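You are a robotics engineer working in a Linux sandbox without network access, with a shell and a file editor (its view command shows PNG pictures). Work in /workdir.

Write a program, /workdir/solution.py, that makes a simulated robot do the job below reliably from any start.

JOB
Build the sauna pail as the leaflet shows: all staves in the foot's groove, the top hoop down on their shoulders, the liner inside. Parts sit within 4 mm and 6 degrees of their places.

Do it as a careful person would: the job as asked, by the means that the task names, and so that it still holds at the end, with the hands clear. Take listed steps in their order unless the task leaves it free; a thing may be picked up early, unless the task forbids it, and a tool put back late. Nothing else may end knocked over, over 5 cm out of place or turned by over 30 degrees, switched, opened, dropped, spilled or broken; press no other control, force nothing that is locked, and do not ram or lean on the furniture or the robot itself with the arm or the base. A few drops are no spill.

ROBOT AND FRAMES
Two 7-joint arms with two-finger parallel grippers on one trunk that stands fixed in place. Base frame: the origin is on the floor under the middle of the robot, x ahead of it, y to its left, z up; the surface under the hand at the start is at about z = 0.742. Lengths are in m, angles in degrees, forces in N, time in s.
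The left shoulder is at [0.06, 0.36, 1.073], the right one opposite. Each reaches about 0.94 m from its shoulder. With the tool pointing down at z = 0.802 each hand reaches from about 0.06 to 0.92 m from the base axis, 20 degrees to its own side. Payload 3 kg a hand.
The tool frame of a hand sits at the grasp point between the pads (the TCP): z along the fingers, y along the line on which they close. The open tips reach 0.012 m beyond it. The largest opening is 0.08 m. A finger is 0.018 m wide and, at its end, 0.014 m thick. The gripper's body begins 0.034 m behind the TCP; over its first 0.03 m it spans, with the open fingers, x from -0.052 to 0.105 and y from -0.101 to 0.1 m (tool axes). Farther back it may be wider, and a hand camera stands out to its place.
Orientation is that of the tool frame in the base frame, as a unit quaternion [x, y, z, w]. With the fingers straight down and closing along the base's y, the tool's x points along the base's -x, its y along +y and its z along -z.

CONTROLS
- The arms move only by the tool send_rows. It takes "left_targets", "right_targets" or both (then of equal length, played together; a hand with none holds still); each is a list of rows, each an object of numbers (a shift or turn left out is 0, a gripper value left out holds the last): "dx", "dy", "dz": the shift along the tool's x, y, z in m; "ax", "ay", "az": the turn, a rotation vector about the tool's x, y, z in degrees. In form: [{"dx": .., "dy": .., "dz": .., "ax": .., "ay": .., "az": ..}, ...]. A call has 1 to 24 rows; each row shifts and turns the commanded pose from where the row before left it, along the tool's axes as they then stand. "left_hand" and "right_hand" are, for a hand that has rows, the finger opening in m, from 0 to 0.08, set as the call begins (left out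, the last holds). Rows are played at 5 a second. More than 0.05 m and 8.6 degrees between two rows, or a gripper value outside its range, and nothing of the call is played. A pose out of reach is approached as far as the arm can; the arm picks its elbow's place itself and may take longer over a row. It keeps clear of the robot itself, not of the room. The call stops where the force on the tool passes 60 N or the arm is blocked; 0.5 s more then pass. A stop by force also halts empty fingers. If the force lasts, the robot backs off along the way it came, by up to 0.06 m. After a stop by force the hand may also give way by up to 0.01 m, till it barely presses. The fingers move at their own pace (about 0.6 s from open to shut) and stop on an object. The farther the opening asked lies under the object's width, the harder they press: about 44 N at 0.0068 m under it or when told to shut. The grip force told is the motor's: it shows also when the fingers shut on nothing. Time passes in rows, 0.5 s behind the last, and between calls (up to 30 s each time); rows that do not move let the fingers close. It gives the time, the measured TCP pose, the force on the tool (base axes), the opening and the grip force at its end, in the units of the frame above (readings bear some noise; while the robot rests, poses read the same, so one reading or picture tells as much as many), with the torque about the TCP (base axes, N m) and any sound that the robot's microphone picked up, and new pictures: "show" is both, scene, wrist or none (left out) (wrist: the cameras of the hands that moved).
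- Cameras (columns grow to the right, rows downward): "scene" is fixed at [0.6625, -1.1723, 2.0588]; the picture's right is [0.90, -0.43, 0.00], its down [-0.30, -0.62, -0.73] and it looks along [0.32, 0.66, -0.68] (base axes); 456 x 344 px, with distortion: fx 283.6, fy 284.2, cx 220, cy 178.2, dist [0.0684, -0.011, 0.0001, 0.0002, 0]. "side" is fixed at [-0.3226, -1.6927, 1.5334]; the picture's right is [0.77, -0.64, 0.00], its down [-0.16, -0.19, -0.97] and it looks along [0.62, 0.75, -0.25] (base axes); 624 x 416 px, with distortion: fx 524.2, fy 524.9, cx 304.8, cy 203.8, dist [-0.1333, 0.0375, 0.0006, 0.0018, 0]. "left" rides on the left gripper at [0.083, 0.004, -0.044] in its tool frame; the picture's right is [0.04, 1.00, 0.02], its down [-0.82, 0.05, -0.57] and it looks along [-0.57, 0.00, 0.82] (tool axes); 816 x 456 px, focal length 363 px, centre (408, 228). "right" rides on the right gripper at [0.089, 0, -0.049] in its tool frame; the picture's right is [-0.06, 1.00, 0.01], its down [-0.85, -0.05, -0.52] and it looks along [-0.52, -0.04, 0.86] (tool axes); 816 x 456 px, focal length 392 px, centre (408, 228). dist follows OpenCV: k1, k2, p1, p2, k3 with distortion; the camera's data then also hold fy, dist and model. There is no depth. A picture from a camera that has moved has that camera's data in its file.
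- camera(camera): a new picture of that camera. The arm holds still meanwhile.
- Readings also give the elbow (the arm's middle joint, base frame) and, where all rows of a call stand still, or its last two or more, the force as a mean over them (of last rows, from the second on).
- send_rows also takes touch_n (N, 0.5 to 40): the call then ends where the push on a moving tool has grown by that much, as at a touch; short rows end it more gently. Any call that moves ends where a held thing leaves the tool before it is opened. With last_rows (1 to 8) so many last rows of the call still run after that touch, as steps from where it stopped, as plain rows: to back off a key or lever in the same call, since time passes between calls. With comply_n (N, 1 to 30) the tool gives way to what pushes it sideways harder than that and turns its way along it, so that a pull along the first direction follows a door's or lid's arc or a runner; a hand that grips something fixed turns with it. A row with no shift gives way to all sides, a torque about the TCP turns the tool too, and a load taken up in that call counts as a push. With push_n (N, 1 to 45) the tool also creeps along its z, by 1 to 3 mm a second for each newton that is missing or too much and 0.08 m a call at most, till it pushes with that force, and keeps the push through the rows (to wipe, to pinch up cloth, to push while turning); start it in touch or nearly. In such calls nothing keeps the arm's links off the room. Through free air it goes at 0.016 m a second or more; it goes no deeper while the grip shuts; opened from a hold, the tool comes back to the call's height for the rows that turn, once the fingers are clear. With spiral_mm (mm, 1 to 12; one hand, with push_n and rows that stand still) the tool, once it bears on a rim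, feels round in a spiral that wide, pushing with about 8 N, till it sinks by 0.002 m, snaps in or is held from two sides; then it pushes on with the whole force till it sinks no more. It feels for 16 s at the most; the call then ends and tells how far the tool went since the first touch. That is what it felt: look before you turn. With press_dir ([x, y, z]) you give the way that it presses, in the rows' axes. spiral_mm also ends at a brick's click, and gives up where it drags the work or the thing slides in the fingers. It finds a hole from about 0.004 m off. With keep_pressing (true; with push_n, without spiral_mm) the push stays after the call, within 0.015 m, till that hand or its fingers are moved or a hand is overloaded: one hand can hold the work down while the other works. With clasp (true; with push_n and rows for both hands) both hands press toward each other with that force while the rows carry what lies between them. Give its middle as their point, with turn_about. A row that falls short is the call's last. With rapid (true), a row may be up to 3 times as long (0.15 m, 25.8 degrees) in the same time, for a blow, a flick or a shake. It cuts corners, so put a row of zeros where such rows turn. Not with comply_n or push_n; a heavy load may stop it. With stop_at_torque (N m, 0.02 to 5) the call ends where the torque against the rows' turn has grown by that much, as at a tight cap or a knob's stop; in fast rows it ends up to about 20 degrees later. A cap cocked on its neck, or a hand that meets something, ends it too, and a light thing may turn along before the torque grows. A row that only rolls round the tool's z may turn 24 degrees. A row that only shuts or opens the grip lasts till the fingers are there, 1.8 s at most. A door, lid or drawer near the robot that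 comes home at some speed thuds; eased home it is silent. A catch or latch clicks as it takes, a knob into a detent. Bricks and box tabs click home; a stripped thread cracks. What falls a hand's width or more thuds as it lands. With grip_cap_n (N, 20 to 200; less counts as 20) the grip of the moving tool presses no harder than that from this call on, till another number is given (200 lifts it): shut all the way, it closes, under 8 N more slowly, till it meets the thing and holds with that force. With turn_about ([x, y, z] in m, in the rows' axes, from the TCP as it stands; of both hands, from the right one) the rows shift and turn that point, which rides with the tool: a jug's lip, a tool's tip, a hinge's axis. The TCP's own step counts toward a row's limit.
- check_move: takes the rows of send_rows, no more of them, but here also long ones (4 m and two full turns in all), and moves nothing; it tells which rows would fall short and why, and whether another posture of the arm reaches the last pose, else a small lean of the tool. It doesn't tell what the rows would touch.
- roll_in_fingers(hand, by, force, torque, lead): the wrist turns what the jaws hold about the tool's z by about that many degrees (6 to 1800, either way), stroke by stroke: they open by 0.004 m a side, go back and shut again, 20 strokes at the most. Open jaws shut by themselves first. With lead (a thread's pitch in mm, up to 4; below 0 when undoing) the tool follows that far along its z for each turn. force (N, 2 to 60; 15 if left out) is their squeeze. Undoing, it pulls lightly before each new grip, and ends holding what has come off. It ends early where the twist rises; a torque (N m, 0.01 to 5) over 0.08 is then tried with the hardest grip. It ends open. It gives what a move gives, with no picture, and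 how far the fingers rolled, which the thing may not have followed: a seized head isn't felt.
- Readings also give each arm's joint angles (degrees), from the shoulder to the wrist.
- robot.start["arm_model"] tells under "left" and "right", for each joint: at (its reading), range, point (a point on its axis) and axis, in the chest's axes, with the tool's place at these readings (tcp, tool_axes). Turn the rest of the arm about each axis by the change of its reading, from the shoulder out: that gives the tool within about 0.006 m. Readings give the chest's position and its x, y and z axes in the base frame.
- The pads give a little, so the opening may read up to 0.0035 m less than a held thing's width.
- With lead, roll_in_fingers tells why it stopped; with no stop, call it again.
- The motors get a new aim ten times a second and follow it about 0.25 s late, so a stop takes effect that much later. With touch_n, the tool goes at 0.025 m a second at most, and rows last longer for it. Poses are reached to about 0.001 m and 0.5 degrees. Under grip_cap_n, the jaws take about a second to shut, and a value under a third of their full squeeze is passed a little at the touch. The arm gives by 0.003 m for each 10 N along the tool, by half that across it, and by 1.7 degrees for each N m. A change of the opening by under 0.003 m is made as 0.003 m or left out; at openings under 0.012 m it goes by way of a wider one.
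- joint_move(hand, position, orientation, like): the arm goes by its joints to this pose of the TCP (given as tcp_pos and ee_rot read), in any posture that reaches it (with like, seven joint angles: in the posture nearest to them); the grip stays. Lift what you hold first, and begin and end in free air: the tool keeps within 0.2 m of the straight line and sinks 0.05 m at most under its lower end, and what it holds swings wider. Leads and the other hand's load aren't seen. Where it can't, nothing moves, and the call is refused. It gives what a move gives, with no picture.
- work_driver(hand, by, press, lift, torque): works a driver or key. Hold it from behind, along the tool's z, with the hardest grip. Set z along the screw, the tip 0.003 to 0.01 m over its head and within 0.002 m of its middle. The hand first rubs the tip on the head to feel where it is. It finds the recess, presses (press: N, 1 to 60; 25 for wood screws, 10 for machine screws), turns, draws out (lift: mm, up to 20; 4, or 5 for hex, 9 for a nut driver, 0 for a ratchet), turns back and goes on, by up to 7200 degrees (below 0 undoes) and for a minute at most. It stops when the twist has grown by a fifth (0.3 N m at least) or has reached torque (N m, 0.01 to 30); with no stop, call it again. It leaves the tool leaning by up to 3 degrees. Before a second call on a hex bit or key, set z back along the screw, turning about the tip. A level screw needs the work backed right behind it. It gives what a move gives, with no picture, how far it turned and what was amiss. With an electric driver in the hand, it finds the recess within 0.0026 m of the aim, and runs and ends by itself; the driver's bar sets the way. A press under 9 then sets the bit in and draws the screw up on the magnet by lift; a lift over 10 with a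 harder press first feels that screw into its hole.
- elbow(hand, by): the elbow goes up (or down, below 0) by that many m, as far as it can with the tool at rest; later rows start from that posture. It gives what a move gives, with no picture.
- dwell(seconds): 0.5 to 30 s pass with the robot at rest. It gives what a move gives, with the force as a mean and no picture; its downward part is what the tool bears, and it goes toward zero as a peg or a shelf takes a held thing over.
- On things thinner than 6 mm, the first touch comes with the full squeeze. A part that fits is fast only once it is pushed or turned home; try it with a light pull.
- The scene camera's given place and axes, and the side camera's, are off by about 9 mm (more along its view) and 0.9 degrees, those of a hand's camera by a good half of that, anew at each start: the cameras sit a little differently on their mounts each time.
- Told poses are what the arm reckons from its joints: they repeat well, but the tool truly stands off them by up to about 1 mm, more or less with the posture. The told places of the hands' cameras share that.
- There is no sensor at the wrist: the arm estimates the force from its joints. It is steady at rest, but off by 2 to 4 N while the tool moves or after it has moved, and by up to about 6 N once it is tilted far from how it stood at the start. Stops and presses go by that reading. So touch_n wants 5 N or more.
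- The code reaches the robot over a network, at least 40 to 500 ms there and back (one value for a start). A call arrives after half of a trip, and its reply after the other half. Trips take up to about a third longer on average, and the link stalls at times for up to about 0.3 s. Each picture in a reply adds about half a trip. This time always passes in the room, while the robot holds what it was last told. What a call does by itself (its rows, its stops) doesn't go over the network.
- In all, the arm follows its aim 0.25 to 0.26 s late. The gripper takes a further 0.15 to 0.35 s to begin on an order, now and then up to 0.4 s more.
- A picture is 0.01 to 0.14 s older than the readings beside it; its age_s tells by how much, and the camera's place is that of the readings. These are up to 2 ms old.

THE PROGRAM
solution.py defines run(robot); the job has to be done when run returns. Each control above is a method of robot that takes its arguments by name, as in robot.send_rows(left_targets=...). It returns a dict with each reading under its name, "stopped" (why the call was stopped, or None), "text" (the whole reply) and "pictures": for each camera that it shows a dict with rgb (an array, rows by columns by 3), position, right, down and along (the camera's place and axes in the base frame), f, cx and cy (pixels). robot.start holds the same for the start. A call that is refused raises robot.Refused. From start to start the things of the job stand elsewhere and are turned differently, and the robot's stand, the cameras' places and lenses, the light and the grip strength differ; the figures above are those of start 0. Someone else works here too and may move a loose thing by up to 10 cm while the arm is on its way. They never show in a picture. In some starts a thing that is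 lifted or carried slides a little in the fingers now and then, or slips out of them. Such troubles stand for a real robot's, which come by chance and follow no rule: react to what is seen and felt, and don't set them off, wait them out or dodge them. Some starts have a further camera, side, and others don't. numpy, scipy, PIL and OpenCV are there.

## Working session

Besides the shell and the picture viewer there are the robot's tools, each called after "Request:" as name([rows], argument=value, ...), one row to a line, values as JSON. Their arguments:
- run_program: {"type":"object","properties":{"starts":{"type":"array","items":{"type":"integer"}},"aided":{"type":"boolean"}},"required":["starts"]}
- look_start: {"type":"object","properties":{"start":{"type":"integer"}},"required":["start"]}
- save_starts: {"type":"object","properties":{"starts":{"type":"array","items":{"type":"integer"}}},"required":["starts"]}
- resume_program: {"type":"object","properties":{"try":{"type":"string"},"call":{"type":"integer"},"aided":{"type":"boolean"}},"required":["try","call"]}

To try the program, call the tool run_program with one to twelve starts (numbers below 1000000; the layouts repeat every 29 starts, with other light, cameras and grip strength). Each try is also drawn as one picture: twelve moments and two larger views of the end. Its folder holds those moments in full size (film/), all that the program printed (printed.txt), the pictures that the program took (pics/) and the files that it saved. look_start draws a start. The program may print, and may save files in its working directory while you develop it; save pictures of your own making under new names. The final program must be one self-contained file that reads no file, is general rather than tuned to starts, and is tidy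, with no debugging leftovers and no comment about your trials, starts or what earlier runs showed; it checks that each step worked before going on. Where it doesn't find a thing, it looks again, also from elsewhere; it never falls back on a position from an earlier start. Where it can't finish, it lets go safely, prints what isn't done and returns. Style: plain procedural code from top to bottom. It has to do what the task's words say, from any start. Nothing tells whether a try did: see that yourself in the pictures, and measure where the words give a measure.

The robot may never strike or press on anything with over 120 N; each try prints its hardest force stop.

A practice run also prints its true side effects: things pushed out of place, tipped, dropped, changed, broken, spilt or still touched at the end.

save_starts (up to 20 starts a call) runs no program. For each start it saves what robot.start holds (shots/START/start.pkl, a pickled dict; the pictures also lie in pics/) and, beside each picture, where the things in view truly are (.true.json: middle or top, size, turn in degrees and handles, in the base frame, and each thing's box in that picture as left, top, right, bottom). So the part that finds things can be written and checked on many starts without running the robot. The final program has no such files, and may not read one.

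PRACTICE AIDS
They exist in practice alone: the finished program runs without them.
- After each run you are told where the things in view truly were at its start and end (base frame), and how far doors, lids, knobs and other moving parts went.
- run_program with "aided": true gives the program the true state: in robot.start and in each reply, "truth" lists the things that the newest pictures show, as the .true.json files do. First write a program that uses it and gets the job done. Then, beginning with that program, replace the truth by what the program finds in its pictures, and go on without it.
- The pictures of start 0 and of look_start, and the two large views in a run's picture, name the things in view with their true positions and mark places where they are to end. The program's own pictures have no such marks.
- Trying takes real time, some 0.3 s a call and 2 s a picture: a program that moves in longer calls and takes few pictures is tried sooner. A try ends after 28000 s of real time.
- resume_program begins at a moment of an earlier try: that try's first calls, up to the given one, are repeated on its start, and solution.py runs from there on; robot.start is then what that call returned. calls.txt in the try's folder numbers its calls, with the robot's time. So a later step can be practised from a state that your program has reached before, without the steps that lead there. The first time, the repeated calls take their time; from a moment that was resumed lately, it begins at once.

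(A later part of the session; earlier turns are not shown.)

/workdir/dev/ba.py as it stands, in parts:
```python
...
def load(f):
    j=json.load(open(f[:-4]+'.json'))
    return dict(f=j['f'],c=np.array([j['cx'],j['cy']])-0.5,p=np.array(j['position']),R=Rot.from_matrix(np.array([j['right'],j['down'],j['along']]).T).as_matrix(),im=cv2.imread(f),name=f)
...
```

View /workdir/m.png

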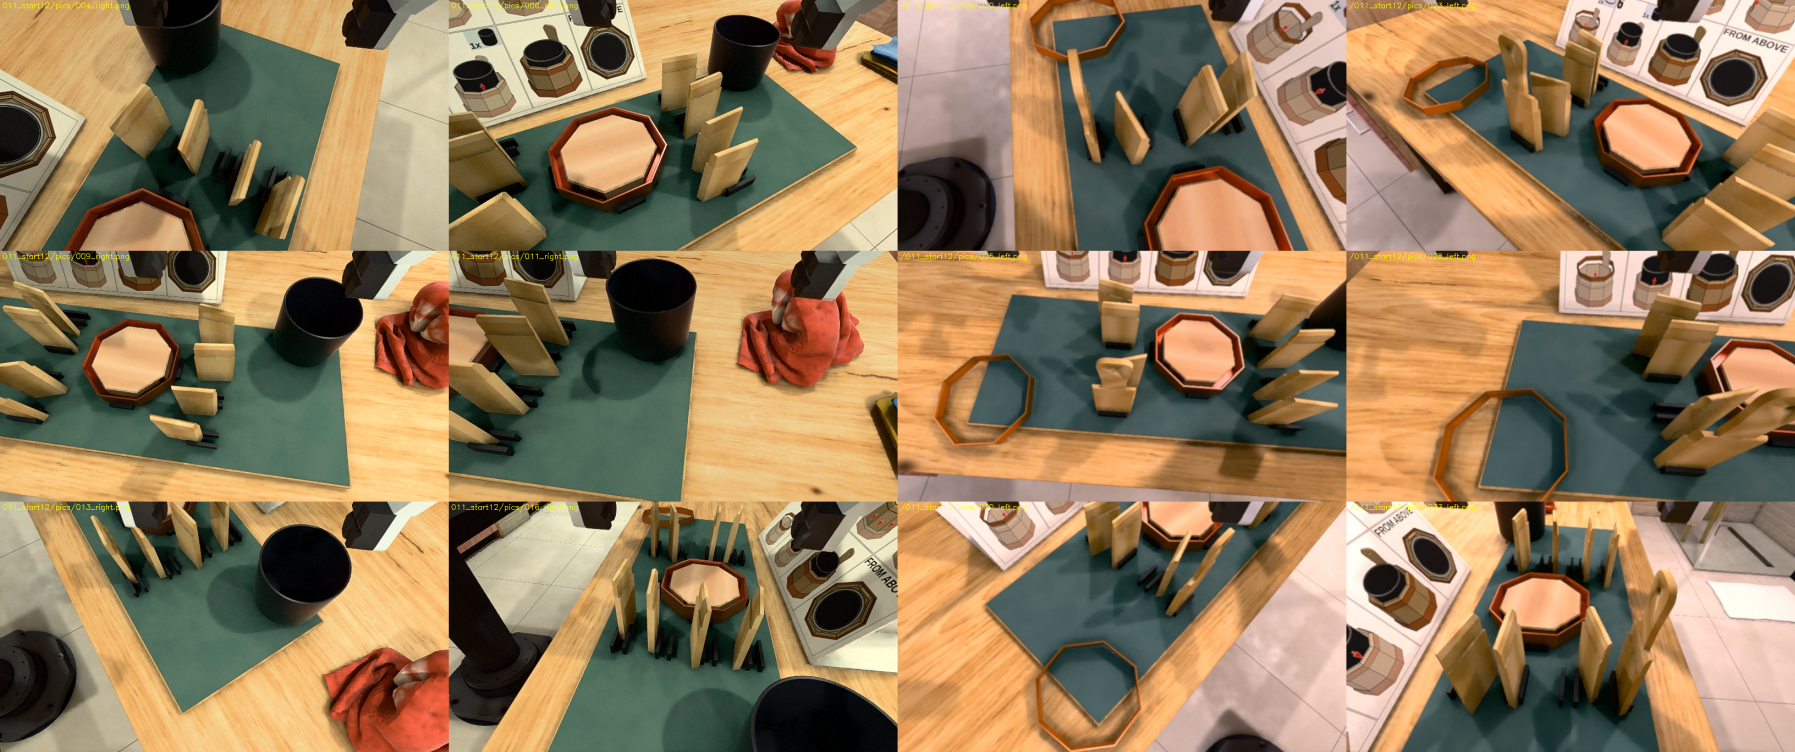

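```bash
cd /workdir && ls && cat dev/p1.py dev/p2.py
```

```text
dev
lib.py
m.png
mon.py
pics
runs
shots
solution.py
start0
t1.py
tr.py
z.png
"""Build the staved sauna pail: handle stave, seven staves, top hoop, liner."""
import cv2
import numpy as np
from scipy.spatial import ConvexHull, cKDTree
from scipy.spatial.transform import Rotation

MM = 0.001
HANDS = ("right", "left")
SIDE = {"left": 1.0, "right": -1.0}
BENCH_HEIGHT = 0.742
TRAVEL_HEIGHT = 0.225
UP = np.array([0.0, 0.0, 1.0])
inv = np.linalg.inv
norm = np.linalg.norm


# ---------------------------------------------------------------- poses (4 x 4 matrices)

def frame(rotation, place):
    pose = np.eye(4)
    pose[:3, :3] = rotation
    pose[:3, 3] = place
    return pose


def shift(x, y, z):
    return frame(np.eye(3), (x, y, z))


def turn(axis, degrees):
    i, j = {"x": (1, 2), "y": (2, 0), "z": (0, 1)}[axis]
    pose = np.eye(4)
    pose[i, i] = pose[j, j] = np.cos(np.radians(degrees))
    pose[j, i] = np.sin(np.radians(degrees))
    pose[i, j] = -pose[j, i]
    return pose


def raised(pose, height):
    return shift(0, 0, height) @ pose


def apply(pose, points):
    return np.asarray(points) @ pose[:3, :3].T + pose[:3, 3]


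def from_vector(vector):
    return frame(Rotation.from_rotvec(vector[3:]).as_matrix(), vector[:3])


def to_vector(pose):
    return np.r_[pose[:3, 3], Rotation.from_matrix(pose[:3, :3]).as_rotvec()]


def difference(first, second):
    """Distance in m and angle in degrees between two poses."""
    vector = to_vector(inv(first) @ second)
    return norm(vector[:3]), np.degrees(norm(vector[3:]))


def tilt_of(pose):
    return np.degrees(np.arccos(np.clip(pose[2, 2], -1, 1)))


def unit(vectors):
    return vectors / np.maximum(norm(vectors, axis=-1, keepdims=True), 1e-12)


# ---------------------------------------------------------------- the arms

def shoulder(hand):
    return np.array([0.06, 0.36 * SIDE[hand], 1.073])


def tool_pose(place, heading, lean=(0.0, 0.0)):
    """Fingers down, turned by heading (0: camera toward the robot), then leaned about a level axis."""
    leaned = from_vector(np.r_[place, np.radians(lean), 0.0])
    return leaned @ turn("z", heading) @ turn("y", 180)


def tool_numbers(hand, pose):
    """The inverse of tool_pose, with the heading on the branch that the wrist can reach."""
    axis = np.cross(-UP, pose[:3, 2])
    lean = unit(axis) * np.arctan2(norm(axis), -pose[2, 2])
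    level = Rotation.from_rotvec(-lean).as_matrix() @ pose[:3, :3]
    out = pose[:3, 3] - shoulder(hand)
    middle = np.degrees(np.arctan2(out[1], out[0])) + 45
    heading = np.degrees(np.arctan2(-level[1, 0], -level[0, 0]))
    return np.r_[pose[:3, 3], middle + (heading - middle + 180) % 360 - 180, np.degrees(lean[:2])]


def spare_reach(hand, pose):
    """What is left at this pose of the arm's length (m) and of the wrist's roll (degrees)."""
    along = pose[:3, 2]
    flange = pose[:3, 3] - 0.2073 * along - shoulder(hand)
    wrist = flange - 0.088 * unit(flange - (flange @ along) * along)
    length = norm(wrist)
    bend = np.arccos(np.clip((length ** 2 + 0.3928 ** 2 - 0.3266 ** 2) / (2 * length * 0.3928), -1, 1)) + 0.21
    forearm = np.cos(bend) * wrist / length - np.sin(bend) * UP
    outward = unit(forearm - (forearm @ along) * along)
    roll = np.degrees(np.arctan2(outward @ pose[:3, 1], -outward @ pose[:3, 0]))
    return 0.7194 - norm(flange - 0.088 * outward), 164 - abs((roll + 225) % 360 - 180)


def note_reply(job, reply):
    job["reply"] = reply
    for hand in HANDS:
        rotation = Rotation.from_quat(reply[hand + "_ee_rot"]).as_matrix()
        job["tool"][hand] = frame(rotation, reply[hand + "_tcp_pos"])


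def between(hand, start, goals, step, degrees):
    """Poses along straight legs through the goals, at most a step and so many degrees apart."""
    poses = []
    here = tool_numbers(hand, start)
    for goal in goals:
        there = tool_numbers(hand, goal)
        change = there - here
        count = int(max(1, np.ceil(norm(change[:3]) / step), np.ceil((abs(change[3]) + norm(change[4:])) / degrees)))
        for numbers in np.linspace(here, there, count + 1)[1:]:
            poses.append(tool_pose(numbers[:3], numbers[3], numbers[4:]))
        here = there
    return poses


def as_rows(start, poses):
    rows = []
    for before, after in zip([start] + poses, poses):
        vector = to_vector(inv(before) @ after)
        values = np.r_[vector[:3], np.degrees(vector[3:])]
        rows.append(dict(zip(("dx", "dy", "dz", "ax", "ay", "az"), map(float, values))))
    return rows


def move(job, hand, goals, step=0.04, degrees=8.0, opening=None, touch=None, loaded=False):
    """Play straight legs through the goals. False if the arm was stopped or fell short.

    Rows count from the commanded pose, which is not told. It is kept in job["aim"] and drawn
    toward the measured pose, except where the hand may be loaded and so stands off it.
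    """
    start = job["aim"][hand]
    rows = as_rows(start, between(hand, start, goals, step, degrees))
    options = {} if touch is None else {"touch_n": touch}
    if opening is not None:
        options[hand + "_hand"] = float(np.clip(opening, 0, 0.08))
    for first in range(0, len(rows), 24):
        note_reply(job, job["robot"].send_rows(**{hand + "_targets": rows[first:first + 24]}, **options))
        if job["reply"]["stopped"]:
            job["aim"][hand] = job["tool"][hand]
            return False
    lag = to_vector(inv(goals[-1]) @ job["tool"][hand])
    arrived = norm(lag[:3]) < (0.012 if loaded else 0.005) and norm(lag[3:]) < 0.05
    share = 0.0 if loaded and arrived else 0.3 if norm(lag[:3]) < 0.0013 and arrived else 1.0
    job["aim"][hand] = goals[-1] @ from_vector(share * lag)
    return arrived


def set_fingers(job, hand, opening):
    reply = job["robot"].send_rows(**{hand + "_targets": [{"dz": 0.0}], hand + "_hand": float(np.clip(opening, 0, 0.08))})
    note_reply(job, reply)
    return reply[hand + "_gripper_width"]


def within_reach(hand, pose, height):
    """This pose at the given height, drawn toward the shoulder and rolled back as far as needed."""
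    numbers = tool_numbers(hand, pose)
    numbers[2] = height
    for _ in range(200):
        pose = tool_pose(numbers[:3], numbers[3], numbers[4:])
        length, roll = spare_reach(hand, pose)
        out = (numbers[:3] - shoulder(hand))[:2]
        if length < 0.008:
            numbers[:2] -= 0.003 * unit(out)
        elif roll < 0:
            numbers[3] += 2 * np.sign(np.degrees(np.arctan2(out[1], out[0])) + 45 - numbers[3])
        else:
            break
    return pose


# ---------------------------------------------------------------- shapes of the kit
# Sizes are in mm for a kit of scale 1; the scale of the kit at hand is measured by the cameras.
# Each part's origin is the middle of its underside. A stave's shoulder faces its -y.

def rectangle_ring(outer_half, inner_half, outer_y, inner_y, z):
    return [(-outer_half, outer_y, z), (outer_half, outer_y, z), (inner_half, inner_y, z), (-inner_half, inner_y, z)]


def stave_ring(outer_y, z):
    return rectangle_ring(27.1 - 0.414 * outer_y, 25.05, outer_y, 4.9, z)


def regular_ring(apothem, z, sides=8):
    angles = (np.arange(sides) + 0.5) * 2 * np.pi / sides
    radius = apothem / np.cos(np.pi / sides)
    return np.c_[radius * np.cos(angles), radius * np.sin(angles), np.full(sides, z)]


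def block(x, y, half_x, half_y, bottom, top):
    return np.array([rectangle_ring(half_x, half_x, -half_y, half_y, z) for z in (bottom, top)]) + (x, y, 0)


def wall_pieces(rings):
    rings = np.array(rings)
    return [rings[:, [i - 1, i]] for i in range(rings.shape[1])]


def loft_edges(rings, closed=False, spacing=4.0):
    """Points on the edges of the skin over these rings: place, direction and both faces' normals."""
    rings = np.array(rings, float)
    above, beside = np.roll(rings, -1, 0), np.roll(rings, -1, 1)
    normals = unit(np.cross(beside - rings, above - rings))
    edges = []
    for level, i in np.ndindex(rings.shape[:2]):
        top = level == len(rings) - 1 and not closed
        lower = normals[level - 1, i] if level or closed else -UP
        edges.append((rings[level, i], beside[level, i], lower, UP if top else normals[level, i]))
        if not top:
            edges.append((rings[level, i], above[level, i], normals[level, i - 1], normals[level, i]))
    samples = []
    for start, end, first, second in edges:
        count = int(round(norm(end - start) / spacing - 0.25))
        for part in (np.arange(count) + 0.5) / max(count, 1):
            samples.append([(start + part * (end - start)) * MM, unit(end - start), first, second])
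    return samples


def make_shape(edges, pieces):
    """Edge points, the planes of the convex pieces, and a cloud of points on the surface."""
    planes, cloud, corners = [], [], []
    for piece in pieces:
        hull = ConvexHull(np.reshape(piece, (-1, 3)) * MM)
        planes.append(np.unique(hull.equations.round(6), axis=0))
        corners.append(hull.points[hull.vertices])
        for a, b, c in hull.points[hull.simplices]:
            count = int(max(norm(b - a), norm(c - a), norm(c - b)) / (3 * MM)) + 1
            i, j = np.triu_indices(count + 1)
            cloud.append(a + np.outer(i, b - a) / count + np.outer(count - j, c - a) / count)
    cloud = np.vstack(cloud)
    cloud = cloud[np.unique((cloud / (4 * MM)).round(), axis=0, return_index=True)[1]]
    return {"edges": np.array(edges), "planes": planes, "corners": corners, "cloud": np.vstack([cloud] + corners)}


def make_shapes():
    stave = [stave_ring(y, z) for y, z in ((-4.9, 0), (-4.9, 82), (-2.5, 82), (-2.5, 100), (0.5, 106))]
    grip = [rectangle_ring(half, half, -2.1, 4.9, z)
            for half, z in ((14, 103), (14, 130), (17, 160), (14, 168), (8, 172))]
    band = [regular_ring(*point) for point in ((74.6, 0), (74.6, 29), (73.2, 29), (72, 25.5), (72, 3))]
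    disc = [regular_ring(*point) for point in ((61.6, 3), (61.6, 25), (59.7, 27))]
    hoop = [regular_ring(*point) for point in ((72.5, 0), (72.5, 17.2), (70.3, 17.2), (70.3, 0))]
    liner = [regular_ring(*point, 48) for point in ((54, 0), (59.4, 14), (59.4, 102), (56.5, 102), (56.5, 20))]
    rails = [block(x, y + side, 21, 3, 0, 17) for x in (-140, 140) for y in (-115, -51, 13, 77) for side in (-9, 9)]
    return {
        "stave": make_shape(loft_edges(stave), [stave[:2], stave[2:]]),
        "handle": make_shape(loft_edges(stave) + loft_edges(grip), [stave[:2], stave[2:], grip[:2], grip[1:]]),
        "foot": make_shape(loft_edges(band + disc, spacing=6), wall_pieces(band) + [disc]),
        "hoop": make_shape(loft_edges(hoop, closed=True, spacing=6), wall_pieces(hoop)),
        "liner": make_shape(loft_edges(liner, spacing=6), [liner[:3]]),
        "rails": make_shape([], rails),
    }


SHAPES = make_shapes()
GROOVE_RADIUS, GROOVE_FLOOR, FOOT_TOP, DISC_TOP = 66.8, 3.0, 29.0, 27.0
SHOULDER, STAVE_TOP, HANDLE_TOP = 82.0, 106.0, 172.0
HOOP_RADIUS, HOOP_TOP, LINER_RADIUS, LINER_TOP = 71.4, 17.2, 58.0, 102.0


def kit_shift(job, x, y, z):
    return shift(*(job["scale"] * MM * np.array([x, y, z])))


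def cloud_of(job, thing):
    return apply(thing["pose"], job["scale"] * SHAPES[thing["kind"]]["cloud"])


def gripper_boxes(job, hand, opening):
    """Lower and upper corners, in the tool frame, of the fingers (the first six), the body and the camera."""
    half = opening / 2 / MM
    boxes = []
    for wide, near, far, back, front in ((9, 0, 14, -5, 12), (10, 5, 20, -15, -5), (11, 8, 27, -34, -15)):
        boxes.append([(-wide, half + near, back), (wide, half + far, front)])
        boxes.append([(-wide, -half - far, back), (wide, -half - near, front)])
    mount = job["mount"][hand]
    camera = mount[:3, 3] / MM - 16 * mount[:3, 2]
    boxes += [[(-22, -101, -44), (22, 101, -34)], [(-32, -104, -130), (32, 104, -44)],
              [(-52, -45, -84), (-30, 45, -44)], [(-50, -50, -200), (50, 50, -105)],
              [camera - (18, 15, 18), camera + (18, 15, 18)], [(30, -10, -95), (camera[0], 10, camera[2] + 5)]]
    return np.array(boxes) * MM
```

```bash
cd /workdir && cat dev/p3.py dev/p5.py dev/x4.py && cat dev/x2.py
```

```text
# ---------------------------------------------------------------- pictures

def make_view(job, camera, picture):
    axes = np.array([picture["right"], picture["down"], picture["along"]], float).T
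    image = cv2.GaussianBlur((np.asarray(picture["rgb"], np.float32) / 255 + 0.02) ** 0.7, (0, 0), 0.7)
    smooth = cv2.GaussianBlur(image, (0, 0), 1.0)
    green = (smooth[..., 1] - smooth[..., 0]) / (smooth[..., 1] + smooth[..., 0] + 0.1)
    view = {"camera": camera, "image": image, "green": np.clip((green - 0.02) / 0.04, 0, 1),
            "told": frame(Rotation.from_matrix(axes).as_matrix(), picture["position"]),
            "focal": np.array([picture["f"], picture.get("fy", picture["f"])]),
            "centre": np.array([picture["cx"], picture["cy"]]) - 0.5, "dist": picture.get("dist")}
    if camera in HANDS:
        view["tool"] = job["tool"][camera]
        view["opening"] = job["reply"][camera + "_gripper_width"]
    return view


def eye_of(job, view):
    return view["told"] @ job["correction"].get(view["camera"], np.eye(4))


def project(job, view, points, border=3):
    """Pixels of points in the base frame, and which of them are in the picture."""
    local = apply(inv(eye_of(job, view)), points)
    flat = local[..., :2] / np.maximum(local[..., 2:], 0.01)
    if view["dist"] is not None:
        square = np.minimum((flat ** 2).sum(-1, keepdims=True), 2.0)
        flat = flat * (1 + view["dist"][0] * square + view["dist"][1] * square ** 2)
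    pixels = flat * view["focal"] + view["centre"]
    last = np.array(view["image"].shape[1::-1]) - 1
    return pixels, (local[..., 2] > 0.02) & ((pixels >= border) & (pixels <= last - border)).all(-1)


def look_up(layer, pixels):
    columns = np.clip(pixels[..., 0] + 0.5, 0, layer.shape[1] - 1).astype(int)
    return layer[np.clip(pixels[..., 1] + 0.5, 0, layer.shape[0] - 1).astype(int), columns]


def find_board(job, views):
    """A rough pose of the foot from the green work board, or None."""
    xs, ys = np.arange(0.2, 1.4, 0.005), np.arange(-1.1, 1.1, 0.005)
    points = np.stack(np.broadcast_arrays(xs[:, None], ys[None, :], BENCH_HEIGHT + 0.012), -1)
    green, seen = np.zeros(points.shape[:2]), np.zeros(points.shape[:2])
    for view in views:
        pixels, inside = project(job, view, points)
        green += inside * look_up(view["green"], pixels)
        seen += inside
    green = (green / np.maximum(seen, 1)).astype(np.float32)
    ahead, left = np.mgrid[-55:56, -95:96] * 0.005
    best, pose = 0.15, None
    for yaw in np.arange(-30, 30.1, 1.5):
        depth, width = np.abs(np.tensordot(turn("z", -yaw)[:2, :2], [ahead, left], 1))
        board = (depth < 0.135) & (width < 0.366)
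        around = (depth < 0.185) & (width < 0.416) & ~board
        match = cv2.filter2D(green, -1, board / board.sum() - around / around.sum(), borderType=cv2.BORDER_CONSTANT)
        if match.max() > best:
            best = match.max()
            pose = shift(*points[np.unravel_index(match.argmax(), match.shape)]) @ turn("z", yaw - 90) @ shift(0, 0.019, 0)
    return pose


# ---------------------------------------------------------------- looking around

def board_heading(job):
    return np.degrees(np.arctan2(job["board"][1, 1], job["board"][0, 1]))


def travel(job, hand, goal, opening=None):
    """Take the empty hand to the goal, over the top of everything on the board."""
    here = job["aim"][hand]
    height = job["board"][2, 3] + TRAVEL_HEIGHT
    if here[2, 3] < height - 0.003:
        move(job, hand, [within_reach(hand, here, height)])
    legs = [within_reach(hand, goal, height), goal] if goal[2, 3] < height - 0.003 else [goal]
    return move(job, hand, legs, opening=opening) or move(job, hand, legs, opening=opening)


def park(job, hand):
    place = (0.38, job["board"][1, 3] + 0.42 * SIDE[hand], job["board"][2, 3] + 0.32)
    travel(job, hand, tool_pose(place, 0), opening=0.08)
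    job["parked"].add(hand)


def take_turn(job, hand):
    """Only one hand is over the board at a time."""
    for other in set(HANDS) - {hand} - job["parked"]:
        park(job, other)
    job["parked"].discard(hand)


def snap(job, hand):
    return make_view(job, hand, job["robot"].camera(camera=hand)["pictures"][hand])


def look_at(job, hand, target, heading, slant=30, height=0.0):
    """A view of the target from a heading on the board, with the line of sight at a slant from plumb."""
    mount = job["mount"][hand]
    lean = np.clip(slant - np.degrees(np.arccos(mount[2, 2])), -20, 20)
    pose = tool_pose((0, 0, 0), board_heading(job) + heading) @ turn("y", -lean)
    height += job["board"][2, 3] + TRAVEL_HEIGHT
    eye = raised(pose, height) @ mount
    place = target - eye[:3, 3] - eye[:3, 2] * (target[2] - eye[2, 3]) / eye[2, 2]
    take_turn(job, hand)
    travel(job, hand, within_reach(hand, shift(*place) @ pose, height), opening=0.08)
    return snap(job, hand)


def survey(job, hand):
    """Views of the foot and of this hand's half of the board, varied enough to calibrate its camera."""
    views = []
    for out, depth, heading, slant, height in ((140, -20, -75, 22, 0.0), (60, -10, -35, 42, 0.02), (130, -10, 0, 25, 0.07),
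                                               (300, -10, 0, 35, 0.0), (260, -20, 50, 18, 0.05), (110, -20, 90, 45, 0.0)):
        target = apply(job["board"], np.array([-SIDE[hand] * out, depth, 50]) * MM)
        views.append(look_at(job, hand, target, -SIDE[hand] * heading, slant, height))
    return views

import pickle
LOG=[]
_mv=make_view
def make_view(job,camera,picture):
    v=_mv(job,camera,picture)
    LOG.append(dict(camera=camera,picture=picture,tool=dict(job['tool']),reply={k:x for k,x in job['reply'].items() if k!='pictures'}))
    return v
def run(robot):
    job=dict(robot=robot,tool={},mount={},correction={},parked=set()); note_reply(job,robot.start); job['aim']=dict(job['tool'])
    V={c:make_view(job,c,p) for c,p in robot.start['pictures'].items()}
    for h in HANDS: job['mount'][h]=inv(job['tool'][h])@V[h]['told']
    job['board']=find_board(job,V.values())
    for h in HANDS: survey(job,h)
    pickle.dump(LOG,open('views.pkl','wb'))
def move(job, hand, goals, step=0.04, degrees=8.0, opening=None, **options):
    start = job["aim"][hand]
    rows = as_rows(start, between(hand, start, goals, step, degrees))
    if opening is not None:
        options[hand + "_hand"] = float(opening)
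    for first in range(0, len(rows), 24):
        note_reply(job, job["robot"].send_rows(**{hand + "_targets": rows[first:first + 24]}, **options))
        if job["reply"]["stopped"]:
            break
    r=job['reply']; T=job['tool'][hand]
    lag = to_vector(inv(goals[-1]) @ job["tool"][hand])
    job["aim"][hand] = T if r['stopped'] else goals[-1] @ from_vector(0.3 * lag)
    print('  ',hand[0],'t%.0f'%r['time_s'],'err',np.round((T-goals[-1])[:3,3]*1e3,1),'F',r[hand+'_wrist_force'],'w',r[hand+'_gripper_width'],r[hand+'_grip_force'],(r['stopped'] or '')[30:70],[l for l in r['text'].split('\n') if not l.startswith(('left','right','chest','time','stopped'))] or '')
    return not r['stopped']
def clearance(job,hand,pose,opening,cloud):
    pts=apply(inv(pose),cloud); B=gripper_boxes(job,hand,opening)
    pts=pts[(abs(pts[:,:2])<.15).all(1)&(pts[:,2]<.03)]
    if not len(pts): return .02
    return min(.02,norm(np.maximum(np.maximum(B[:,None,0]-pts,pts-B[:,None,1]),0),axis=2).min())
def grip_at(spot,heading,lean,depth=0.0035):
    return spot@turn('z',heading)@turn('y',180+lean)@shift(0,0,-depth)
def grips(job,kind):
    o=[]
    for hd in (0,180):
        for lean in (0,-10,10,-15,15,-20,20,-25,25,-30,30,-40,40):
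            c=(lean/20)**2; low=12*np.cos(np.radians(lean))+9*abs(np.sin(np.radians(lean)))
            if kind=='stave':
                for e in (0,-7,7,-13,13): o.append(dict(pose=grip_at(kit_shift(job,e,1.2,84)@shift(0,0,low*MM),hd,lean,0),open=.022,cost=c+(e/13)**2,style='face'))
                o.append(dict(pose=grip_at(kit_shift(job,0,-2.5,94),hd+90,lean),open=.075,cost=c+1,style='edge'))
            if kind=='handle':
                o.append(dict(pose=grip_at(kit_shift(job,0,1.4,152),hd,lean),open=.024,cost=c,style='face'))
                o.append(dict(pose=grip_at(kit_shift(job,0,1.4,156),hd+90,lean),open=.055,cost=c+2,style='neck'))
            if kind=='hoop':
                for a in range(0,360,45): o.append(dict(pose=grip_at(turn('z',a)@kit_shift(job,0,HOOP_RADIUS,HOOP_TOP)@shift(0,0,(low-8)*MM),hd,lean,0),open=.02,cost=c*3,style='wall'))
            if kind=='liner':
                for a in range(0,360,45): o.append(dict(pose=grip_at(turn('z',a)@kit_shift(job,0,LINER_RADIUS,LINER_TOP)@shift(0,0,(low-15)*MM),hd,lean,0),open=.02,cost=c*3,style='wall'))
    return o
def cost_at(job,h,T,opening,cloud,up):
    c=0
    for P in (T,raised(T,up)):
        l,r=spare_reach(h,P)
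        if l<.006 or r<3: return np.inf
        c=max(c,max(0,.03-l)*60+max(0,20-r)/20)
    d=clearance(job,h,T,opening,cloud)
    return np.inf if d<.003 else c+max(0,.008-d)*500
def tp(t):
    return shift(t['centre'][0],t['centre'][1],t['foot_top_z'][0])@turn('z',t['yaw'])
KIND={'long handle stave':'handle','pail stave':'stave','copper top hoop':'hoop','black pail liner':'liner','pail foot':'foot'}
def things(job):
    r=job['robot'].camera(camera='scene')
    return [dict(kind=KIND[t['name']],pose=tp(t),t=t) for t in r['truth'] if t['name'] in KIND]
def show(job,F,near):
    for t in things(job):
        if norm(t['pose'][:2,3]-near[:2,3])<.035 and t['kind']!='foot':
            print('TRUE',t['kind'],np.round(to_vector(inv(near)@t['pose'])[:3]*1e3,1),'yaw',round(np.degrees(to_vector(inv(near)@t['pose'])[5])),'tilt',t['t']['tilt'],t['t']['foot_top_z'])
def run(robot):
    job=dict(robot=robot,tool={},mount={}); note_reply(job,robot.start); job['aim']=dict(job['tool'])
    for h in HANDS:
        c=robot.start['pictures'][h]; job['mount'][h]=inv(job['tool'][h])@frame(np.array([c['right'],c['down'],c['along']]).T,c['position'])
    job['scale']=k=[t for t in robot.start['truth'] if 'board' in t['name']][0]['size'][0]/.732
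    F=[t for t in things(job) if t['kind']=='foot'][0]['pose']
    park={h:tool_pose([.4,F[1,3]+.38*SIDE[h],1.08],0) for h in HANDS}
    for h in HANDS: move(job,h,[park[h]])
    cur=None
    todo=[('handle',0)]+[('stave',j) for j in (1,2,3,4,7,6,5)]+[('hoop',0),('liner',0)]
    while todo:
        kind,j=todo[0]
        W=things(job); print(len(W))
        if kind in('stave','handle'): goals=[F@turn('z',180-45*j)@kit_shift(job,0,-GROOVE_RADIUS,GROOVE_FLOOR)]
        else: goals=[F@turn('z',a)@kit_shift(job,0,0,DISC_TOP if kind=='liner' else 3+106-17.2+9.5) for a in range(0,360,45)]
        best=(np.inf,)
        for stage in (0,1):
          if stage: goals=[F@kit_shift(job,0,-125,0)@turn('z',a) for a in (0,180)]
          for t in W:
            if t['kind']!=kind or norm(t['pose'][:2,3]-F[:2,3])<.08: continue
            cloud=np.vstack([cloud_of(job,o) for o in W if o is not t])
            for h in HANDS:
                for g in grips(job,kind):
                    if g['style']=='edge' and not stage or g['cost']>best[0]: continue
                    c=g['cost']+cost_at(job,h,t['pose']@g['pose'],g['open'],cloud,.125)
                    if c>=best[0]: continue
                    for G in goals:
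                        c2=c+cost_at(job,h,raised(G,.01 if kind=='hoop' else 0)@g['pose'],g['open']-.004,cloud,.125)
                        if c2<best[0]: best=(c2,t,h,g,G)
          if len(best)>1: break
        if len(best)==1: print('NO PLAN',kind,j); return
        if not stage: todo.pop(0)
        c,t,h,g,G=best; A=t['pose']@g['pose']; B=G@g['pose']
        print('==',kind,j,'stage',stage,h,g['style'],round(c,2),np.round(tool_numbers(h,A),2),np.round(tool_numbers(h,B),2),np.round(g['pose'][:3,3]*1e3))
        def high(h,T,z):
            T=T.copy(); T[2,3]=z
            while spare_reach(h,T)[0]<.008: T[:2,3]-=.003*unit((T[:3,3]-shoulder(h))[:2])
            return T
        if cur and cur!=h: move(job,cur,[park[cur]])
        cur=h; z=F[2,3]+.22
        move(job,h,[high(h,job['aim'][h],z),high(h,A,z),raised(A,.04)],opening=g['open'])
        move(job,h,[A],step=.005,touch_n=8)
        move(job,h,[A],opening=0)
        move(job,h,[raised(A,.03)],step=.01)
        show(job,F,job['tool'][h]@inv(g['pose']))
        z=A[2,3]+.195
        off={'hoop':F[:3,1]*.01,'liner':-F[:3,1]*.01}.get(kind,-G[:3,1]*.005)*(1-stage)
        low=.01 if stage else {'hoop':.02,'liner':.092}.get(kind,.031)
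        Bo=shift(*off)@B
        move(job,h,[raised(A,.125),high(h,A,z),high(h,Bo,z),raised(Bo,.125 if kind!='hoop' else .09)])
        move(job,h,[raised(Bo,low)],step=.005,touch_n=8)
        move(job,h,[raised(B,low)],step=.002)
        view=robot.camera(camera=h)
        show(job,F,job['tool'][h]@inv(g['pose']))
        ok=move(job,h,[raised(B,.004)],step=.003,touch_n=7)
        if ok: move(job,h,[raised(B,-.006)],step=.001,touch_n=6)
        move(job,h,[job['aim'][h]],opening=g['open']-.004)
        move(job,h,[raised(job['aim'][h],.03)],step=.01)
        move(job,h,[high(h,job['aim'][h],F[2,3]+.22)],show='wrist')
        show(job,F,G)
    for a in (-60,0,60):
        move(job,h,[tool_pose(F[:3,3]+[0,0,.22],a)@shift(.1,0,0)],show='wrist')
```

```bash
cd /workdir && cat mon.py tr.py t1.py; ls runs runs/011_start0 runs/007_start0 runs/007_start0/pics | head -150; python3 -c "
import pickle
L=pickle.load(open('runs/011_start0/views.pkl','rb'))
for t in L[5]['reply']['truth']: print(t)
print(L[5]['reply'].keys())
print({k:v for k,v in L[5]['picture'].items() if k!='rgb'})
"
```

```text
import sys,cv2,numpy as np
fs=sys.argv[1:]; rot=False
if fs[0]=='-r': rot=True; fs=fs[1:]
ims=[cv2.imread(f) for f in fs]
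if rot: ims=[i[::-1,::-1].copy() for i in ims]
ims=[cv2.resize(i,ims[0].shape[1::-1]) for i in ims]
for i,f in zip(ims,fs): cv2.putText(i,f[-30:],(4,14),0,0.45,(0,255,255),1)
if len(ims)%2: ims.append(ims[0]*0)
cv2.imwrite('m.png',np.vstack([np.hstack(ims[i:i+2]) for i in range(0,len(ims),2)]))
import json,glob,pickle,numpy as np
def truth(s):
    best=[]
    for f in glob.glob(f'shots/{s}/pics/*.true.json'):
        for t in json.load(open(f))['things']:
            if not any(b['name']==t['name'] and b.get('centre')==t.get('centre') for b in best): best.append(t)
    return best
if __name__=='__main__':
  for s in range(19):
    T=truth(s); d=pickle.load(open(f'shots/{s}/start.pkl','rb'))
    b=[t for t in T if 'foot' in t['name']]
    L=[t for t in T if 'long' in t['name']][0]
    if not b:
        S=[t for t in T if 'stave' in t['name']]
        b=dict(centre=list(np.round(np.mean([t['centre'] for t in S],0),3).tolist()),yaw=np.median([t['yaw']%180-180 for t in S]),size=[L['size'][2]/.172*.149],foot_top_z=L['foot_top_z'][0])
    else: b=b[0]
    print('==',s,len(d['pictures']),d['left_tcp_pos'],d['right_tcp_pos'],d['chest position'][2],'foot',b['centre'],b['size'],b['yaw'],b['foot_top_z'], [ (round(p['f'])) for p in d['pictures'].values()])
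    a=np.radians(b['yaw']);R=np.array([[np.cos(a),np.sin(a)],[-np.sin(a),np.cos(a)]])
    k=b['size'][0]/0.149
    o=[]
    for t in T:
        if t is b: continue
        p=np.round(R@(np.array(t['centre'][:2])-b['centre'][:2])*1000/k).astype(int)
        o.append(({'long handle stave':'L','pail stave':'s','copper top hoop':'hoop','black pail liner':'liner'}.get(t['name'],t['name']),int(p[0]),int(p[1]),int((t['yaw']-b['yaw']+90)%360-90),t['tilt']))
    o.sort(key=lambda x:(len(x[0])>1,x[1]>0,x[2]))
    print('   ',' '.join(f'{n}({x},{y},{w}'+(f',T{t})' if t else ')') for n,x,y,w,t in o))
from lib import *
from tr import *
for s in range(19):
    d=pickle.load(open(f'shots/{s}/start.pkl','rb')); job=dict(tool={},correction={}); note_reply(job,d)
    V=[make_view(job,c,p) for c,p in d['pictures'].items()]
    T=truth(s); b=[t for t in T if 'foot' in t['name']]
    o=[]
    for vs in (V,V[:3],V[:1],V[1:3]):
        P=find_board(job,vs)
        if P is None: o.append(None); continue
        if vs is V: F=shift(*b[0]['centre'])@turn('z',b[0]['yaw']) if b else P
        v=to_vector(inv(F)@P); o.append([round(v[0]*1e3),round(v[1]*1e3),round(np.degrees(v[5]))])
    print(s,bool(b),o,[(np.round((inv(job['tool'][h])@V[i]['told'])[:3,3]*1e3).tolist(),round(np.degrees(np.arccos(-V[i]['told'][2,2])))) for i,h in((1,'right'),(2,'left'))])
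runs:
003_start0
004_start1
005_start14
006_start0
007_start0
008_start0
009_start0
010_start0
011_start0
011_start10
011_start12
011_start13
011_start16
011_start18
011_start2
011_start7

runs/007_start0:
calls.txt
film
film.png
pics
printed.txt
solution.py

runs/007_start0/pics:
000_left.json
000_left.png
000_right.json
000_right.png
000_scene.json
000_scene.png
000_side.json
000_side.png
001_scene.json
001_scene.png
004_scene.json
004_scene.png
012_scene.json
012_scene.png
017_right.json
017_right.png
018_scene.json
018_scene.png
024_right.json
024_right.png
025_scene.json
025_scene.png
026_scene.json
026_scene.png
032_scene.json
032_scene.png
037_right.json
037_right.png
038_scene.json
038_scene.png
044_right.json
044_right.png
045_scene.json
045_scene.png
046_scene.json
046_scene.png
052_scene.json
052_scene.png
057_right.json
057_right.png
058_scene.json
058_scene.png
064_right.json
064_right.png
065_scene.json
065_scene.png
066_scene.json
066_scene.png
072_scene.json
072_scene.png
077_right.json
077_right.png
078_scene.json
078_scene.png
084_right.json
084_right.png
085_scene.json
085_scene.png
086_scene.json
086_scene.png
092_scene.json
092_scene.png
097_right.json
097_right.png
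098_scene.json
098_scene.png
104_right.json
104_right.png
105_scene.json
105_scene.png
106_scene.json
106_scene.png
112_scene.json
112_scene.png
118_right.json
118_right.png
119_scene.json
119_scene.png
124_right.json
124_right.png
125_scene.json
125_scene.png
126_scene.json
126_scene.png
132_scene.json
132_scene.png
136_right.json
136_right.png
137_scene.json
137_scene.png
142_right.json
142_right.png
143_scene.json
143_scene.png
144_scene.json
144_scene.png
151_scene.json
151_scene.png
155_right.json
155_right.png
156_scene.json
156_scene.png
161_right.json
161_right.png
162_scene.json
162_scene.png
163_scene.json
163_scene.png
168_scene.json
168_scene.png
172_right.json
172_right.png
173_scene.json
173_scene.png
178_right.json
178_right.png
179_scene.json
179_scene.png
180_scene.json
180_scene.png
185_scene.json
185_scene.png
189_right.json
{'name': 'long handle stave', 'centre': [0.755, -0.128, 0.839], 'size': [0.058, 0.01, 0.172], 'yaw': 93.0, 'tilt': 0, 'foot_top_z': [0.753, 0.925]}
{'name': 'pail stave', 'centre': [0.826, -0.418, 0.806], 'size': [0.058, 0.01, 0.106], 'yaw': -104.0, 'tilt': 0, 'foot_top_z': [0.753, 0.859]}
{'name': 'pail stave', 'centre': [0.761, -0.417, 0.806], 'size': [0.058, 0.01, 0.106], 'yaw': -113.0, 'tilt': 0, 'foot_top_z': [0.753, 0.859]}
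{'name': 'pail stave', 'centre': [0.725, -0.397, 0.806], 'size': [0.058, 0.01, 0.106], 'yaw': 79.0, 'tilt': 0, 'foot_top_z': [0.753, 0.859]}
{'name': 'pail stave', 'centre': [0.903, -0.147, 0.806], 'size': [0.058, 0.01, 0.106], 'yaw': -101.0, 'tilt': 0, 'foot_top_z': [0.753, 0.859]}
{'name': 'pail stave', 'centre': [0.716, -0.111, 0.806], 'size': [0.058, 0.01, 0.106], 'yaw': 79.0, 'tilt': 0, 'foot_top_z': [0.753, 0.859]}
{'name': 'pail stave', 'centre': [0.662, -0.385, 0.806], 'size': [0.058, 0.01, 0.106], 'yaw': -101.0, 'tilt': 0, 'foot_top_z': [0.753, 0.859]}
{'name': 'pail stave', 'centre': [0.821, -0.123, 0.806], 'size': [0.058, 0.01, 0.106], 'yaw': 82.0, 'tilt': 0, 'foot_top_z': [0.753, 0.859]}
{'name': 'copper top hoop', 'centre': [0.813, 0.069, 0.762], 'size': [0.145, 0.145, 0.017], 'yaw': 86.0, 'tilt': 0, 'foot_top_z': [0.753, 0.771]}
{'name': 'black pail liner', 'centre': [0.651, -0.575, 0.804], 'size': [0.119, 0.119, 0.102], 'yaw': -40.0, 'tilt': 0, 'foot_top_z': [0.753, 0.855]}
{'name': 'pail foot', 'centre': [0.801, -0.27, 0.768], 'size': [0.149, 0.149, 0.029], 'yaw': -101.0, 'tilt': 0, 'foot_top_z': [0.753, 0.782]}
{'name': 'pail work board', 'centre': [0.783, -0.266, 0.756], 'size': [0.732, 0.27, 0.029], 'yaw': -101.0, 'tilt': 0, 'foot_top_z': [0.742, 0.771]}
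dict_keys(['stopped', 'text', 'time_s', 'left_tcp_pos', 'left_ee_rot', 'left_wrist_force', 'left_moment', 'left_gripper_width', 'left_grip_force', 'left_joint angles', 'left_elbow', 'right_tcp_pos', 'right_ee_rot', 'right_wrist_force', 'right_moment', 'right_gripper_width', 'right_grip_force', 'right_joint angles', 'right_elbow', "right joints allow a turn about the tool's z of", 'chest position', 'chest axes', 'truth'])
{'position': array([ 0.6448, -0.1904,  1.0305]), 'right': array([ 0.7555,  0.6551, -0.0018]), 'down': array([ 0.4872, -0.56  ,  0.6701]), 'along': array([ 0.438 , -0.5071, -0.7423]), 'f': 391.9, 'cx': 408.0, 'cy': 228.0, 'age_s': 0.033}
```

```bash
cd /workdir && ls runs/011_start0/pics | head -40; python3 mon.py $(ls runs/011_start0/pics/*right.png | tail -6)
```

```text
000_left.json
000_left.png
000_right.json
000_right.png
000_scene.json
000_scene.png
000_side.json
000_side.png
003_right.json
003_right.png
006_right.json
006_right.png
008_right.json
008_right.png
010_right.json
010_right.png
013_right.json
013_right.png
015_right.json
015_right.png
019_left.json
019_left.png
022_left.json
022_left.png
024_left.json
024_left.png
026_left.json
026_left.png
029_left.json
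029_left.png
031_left.json
031_left.png
```

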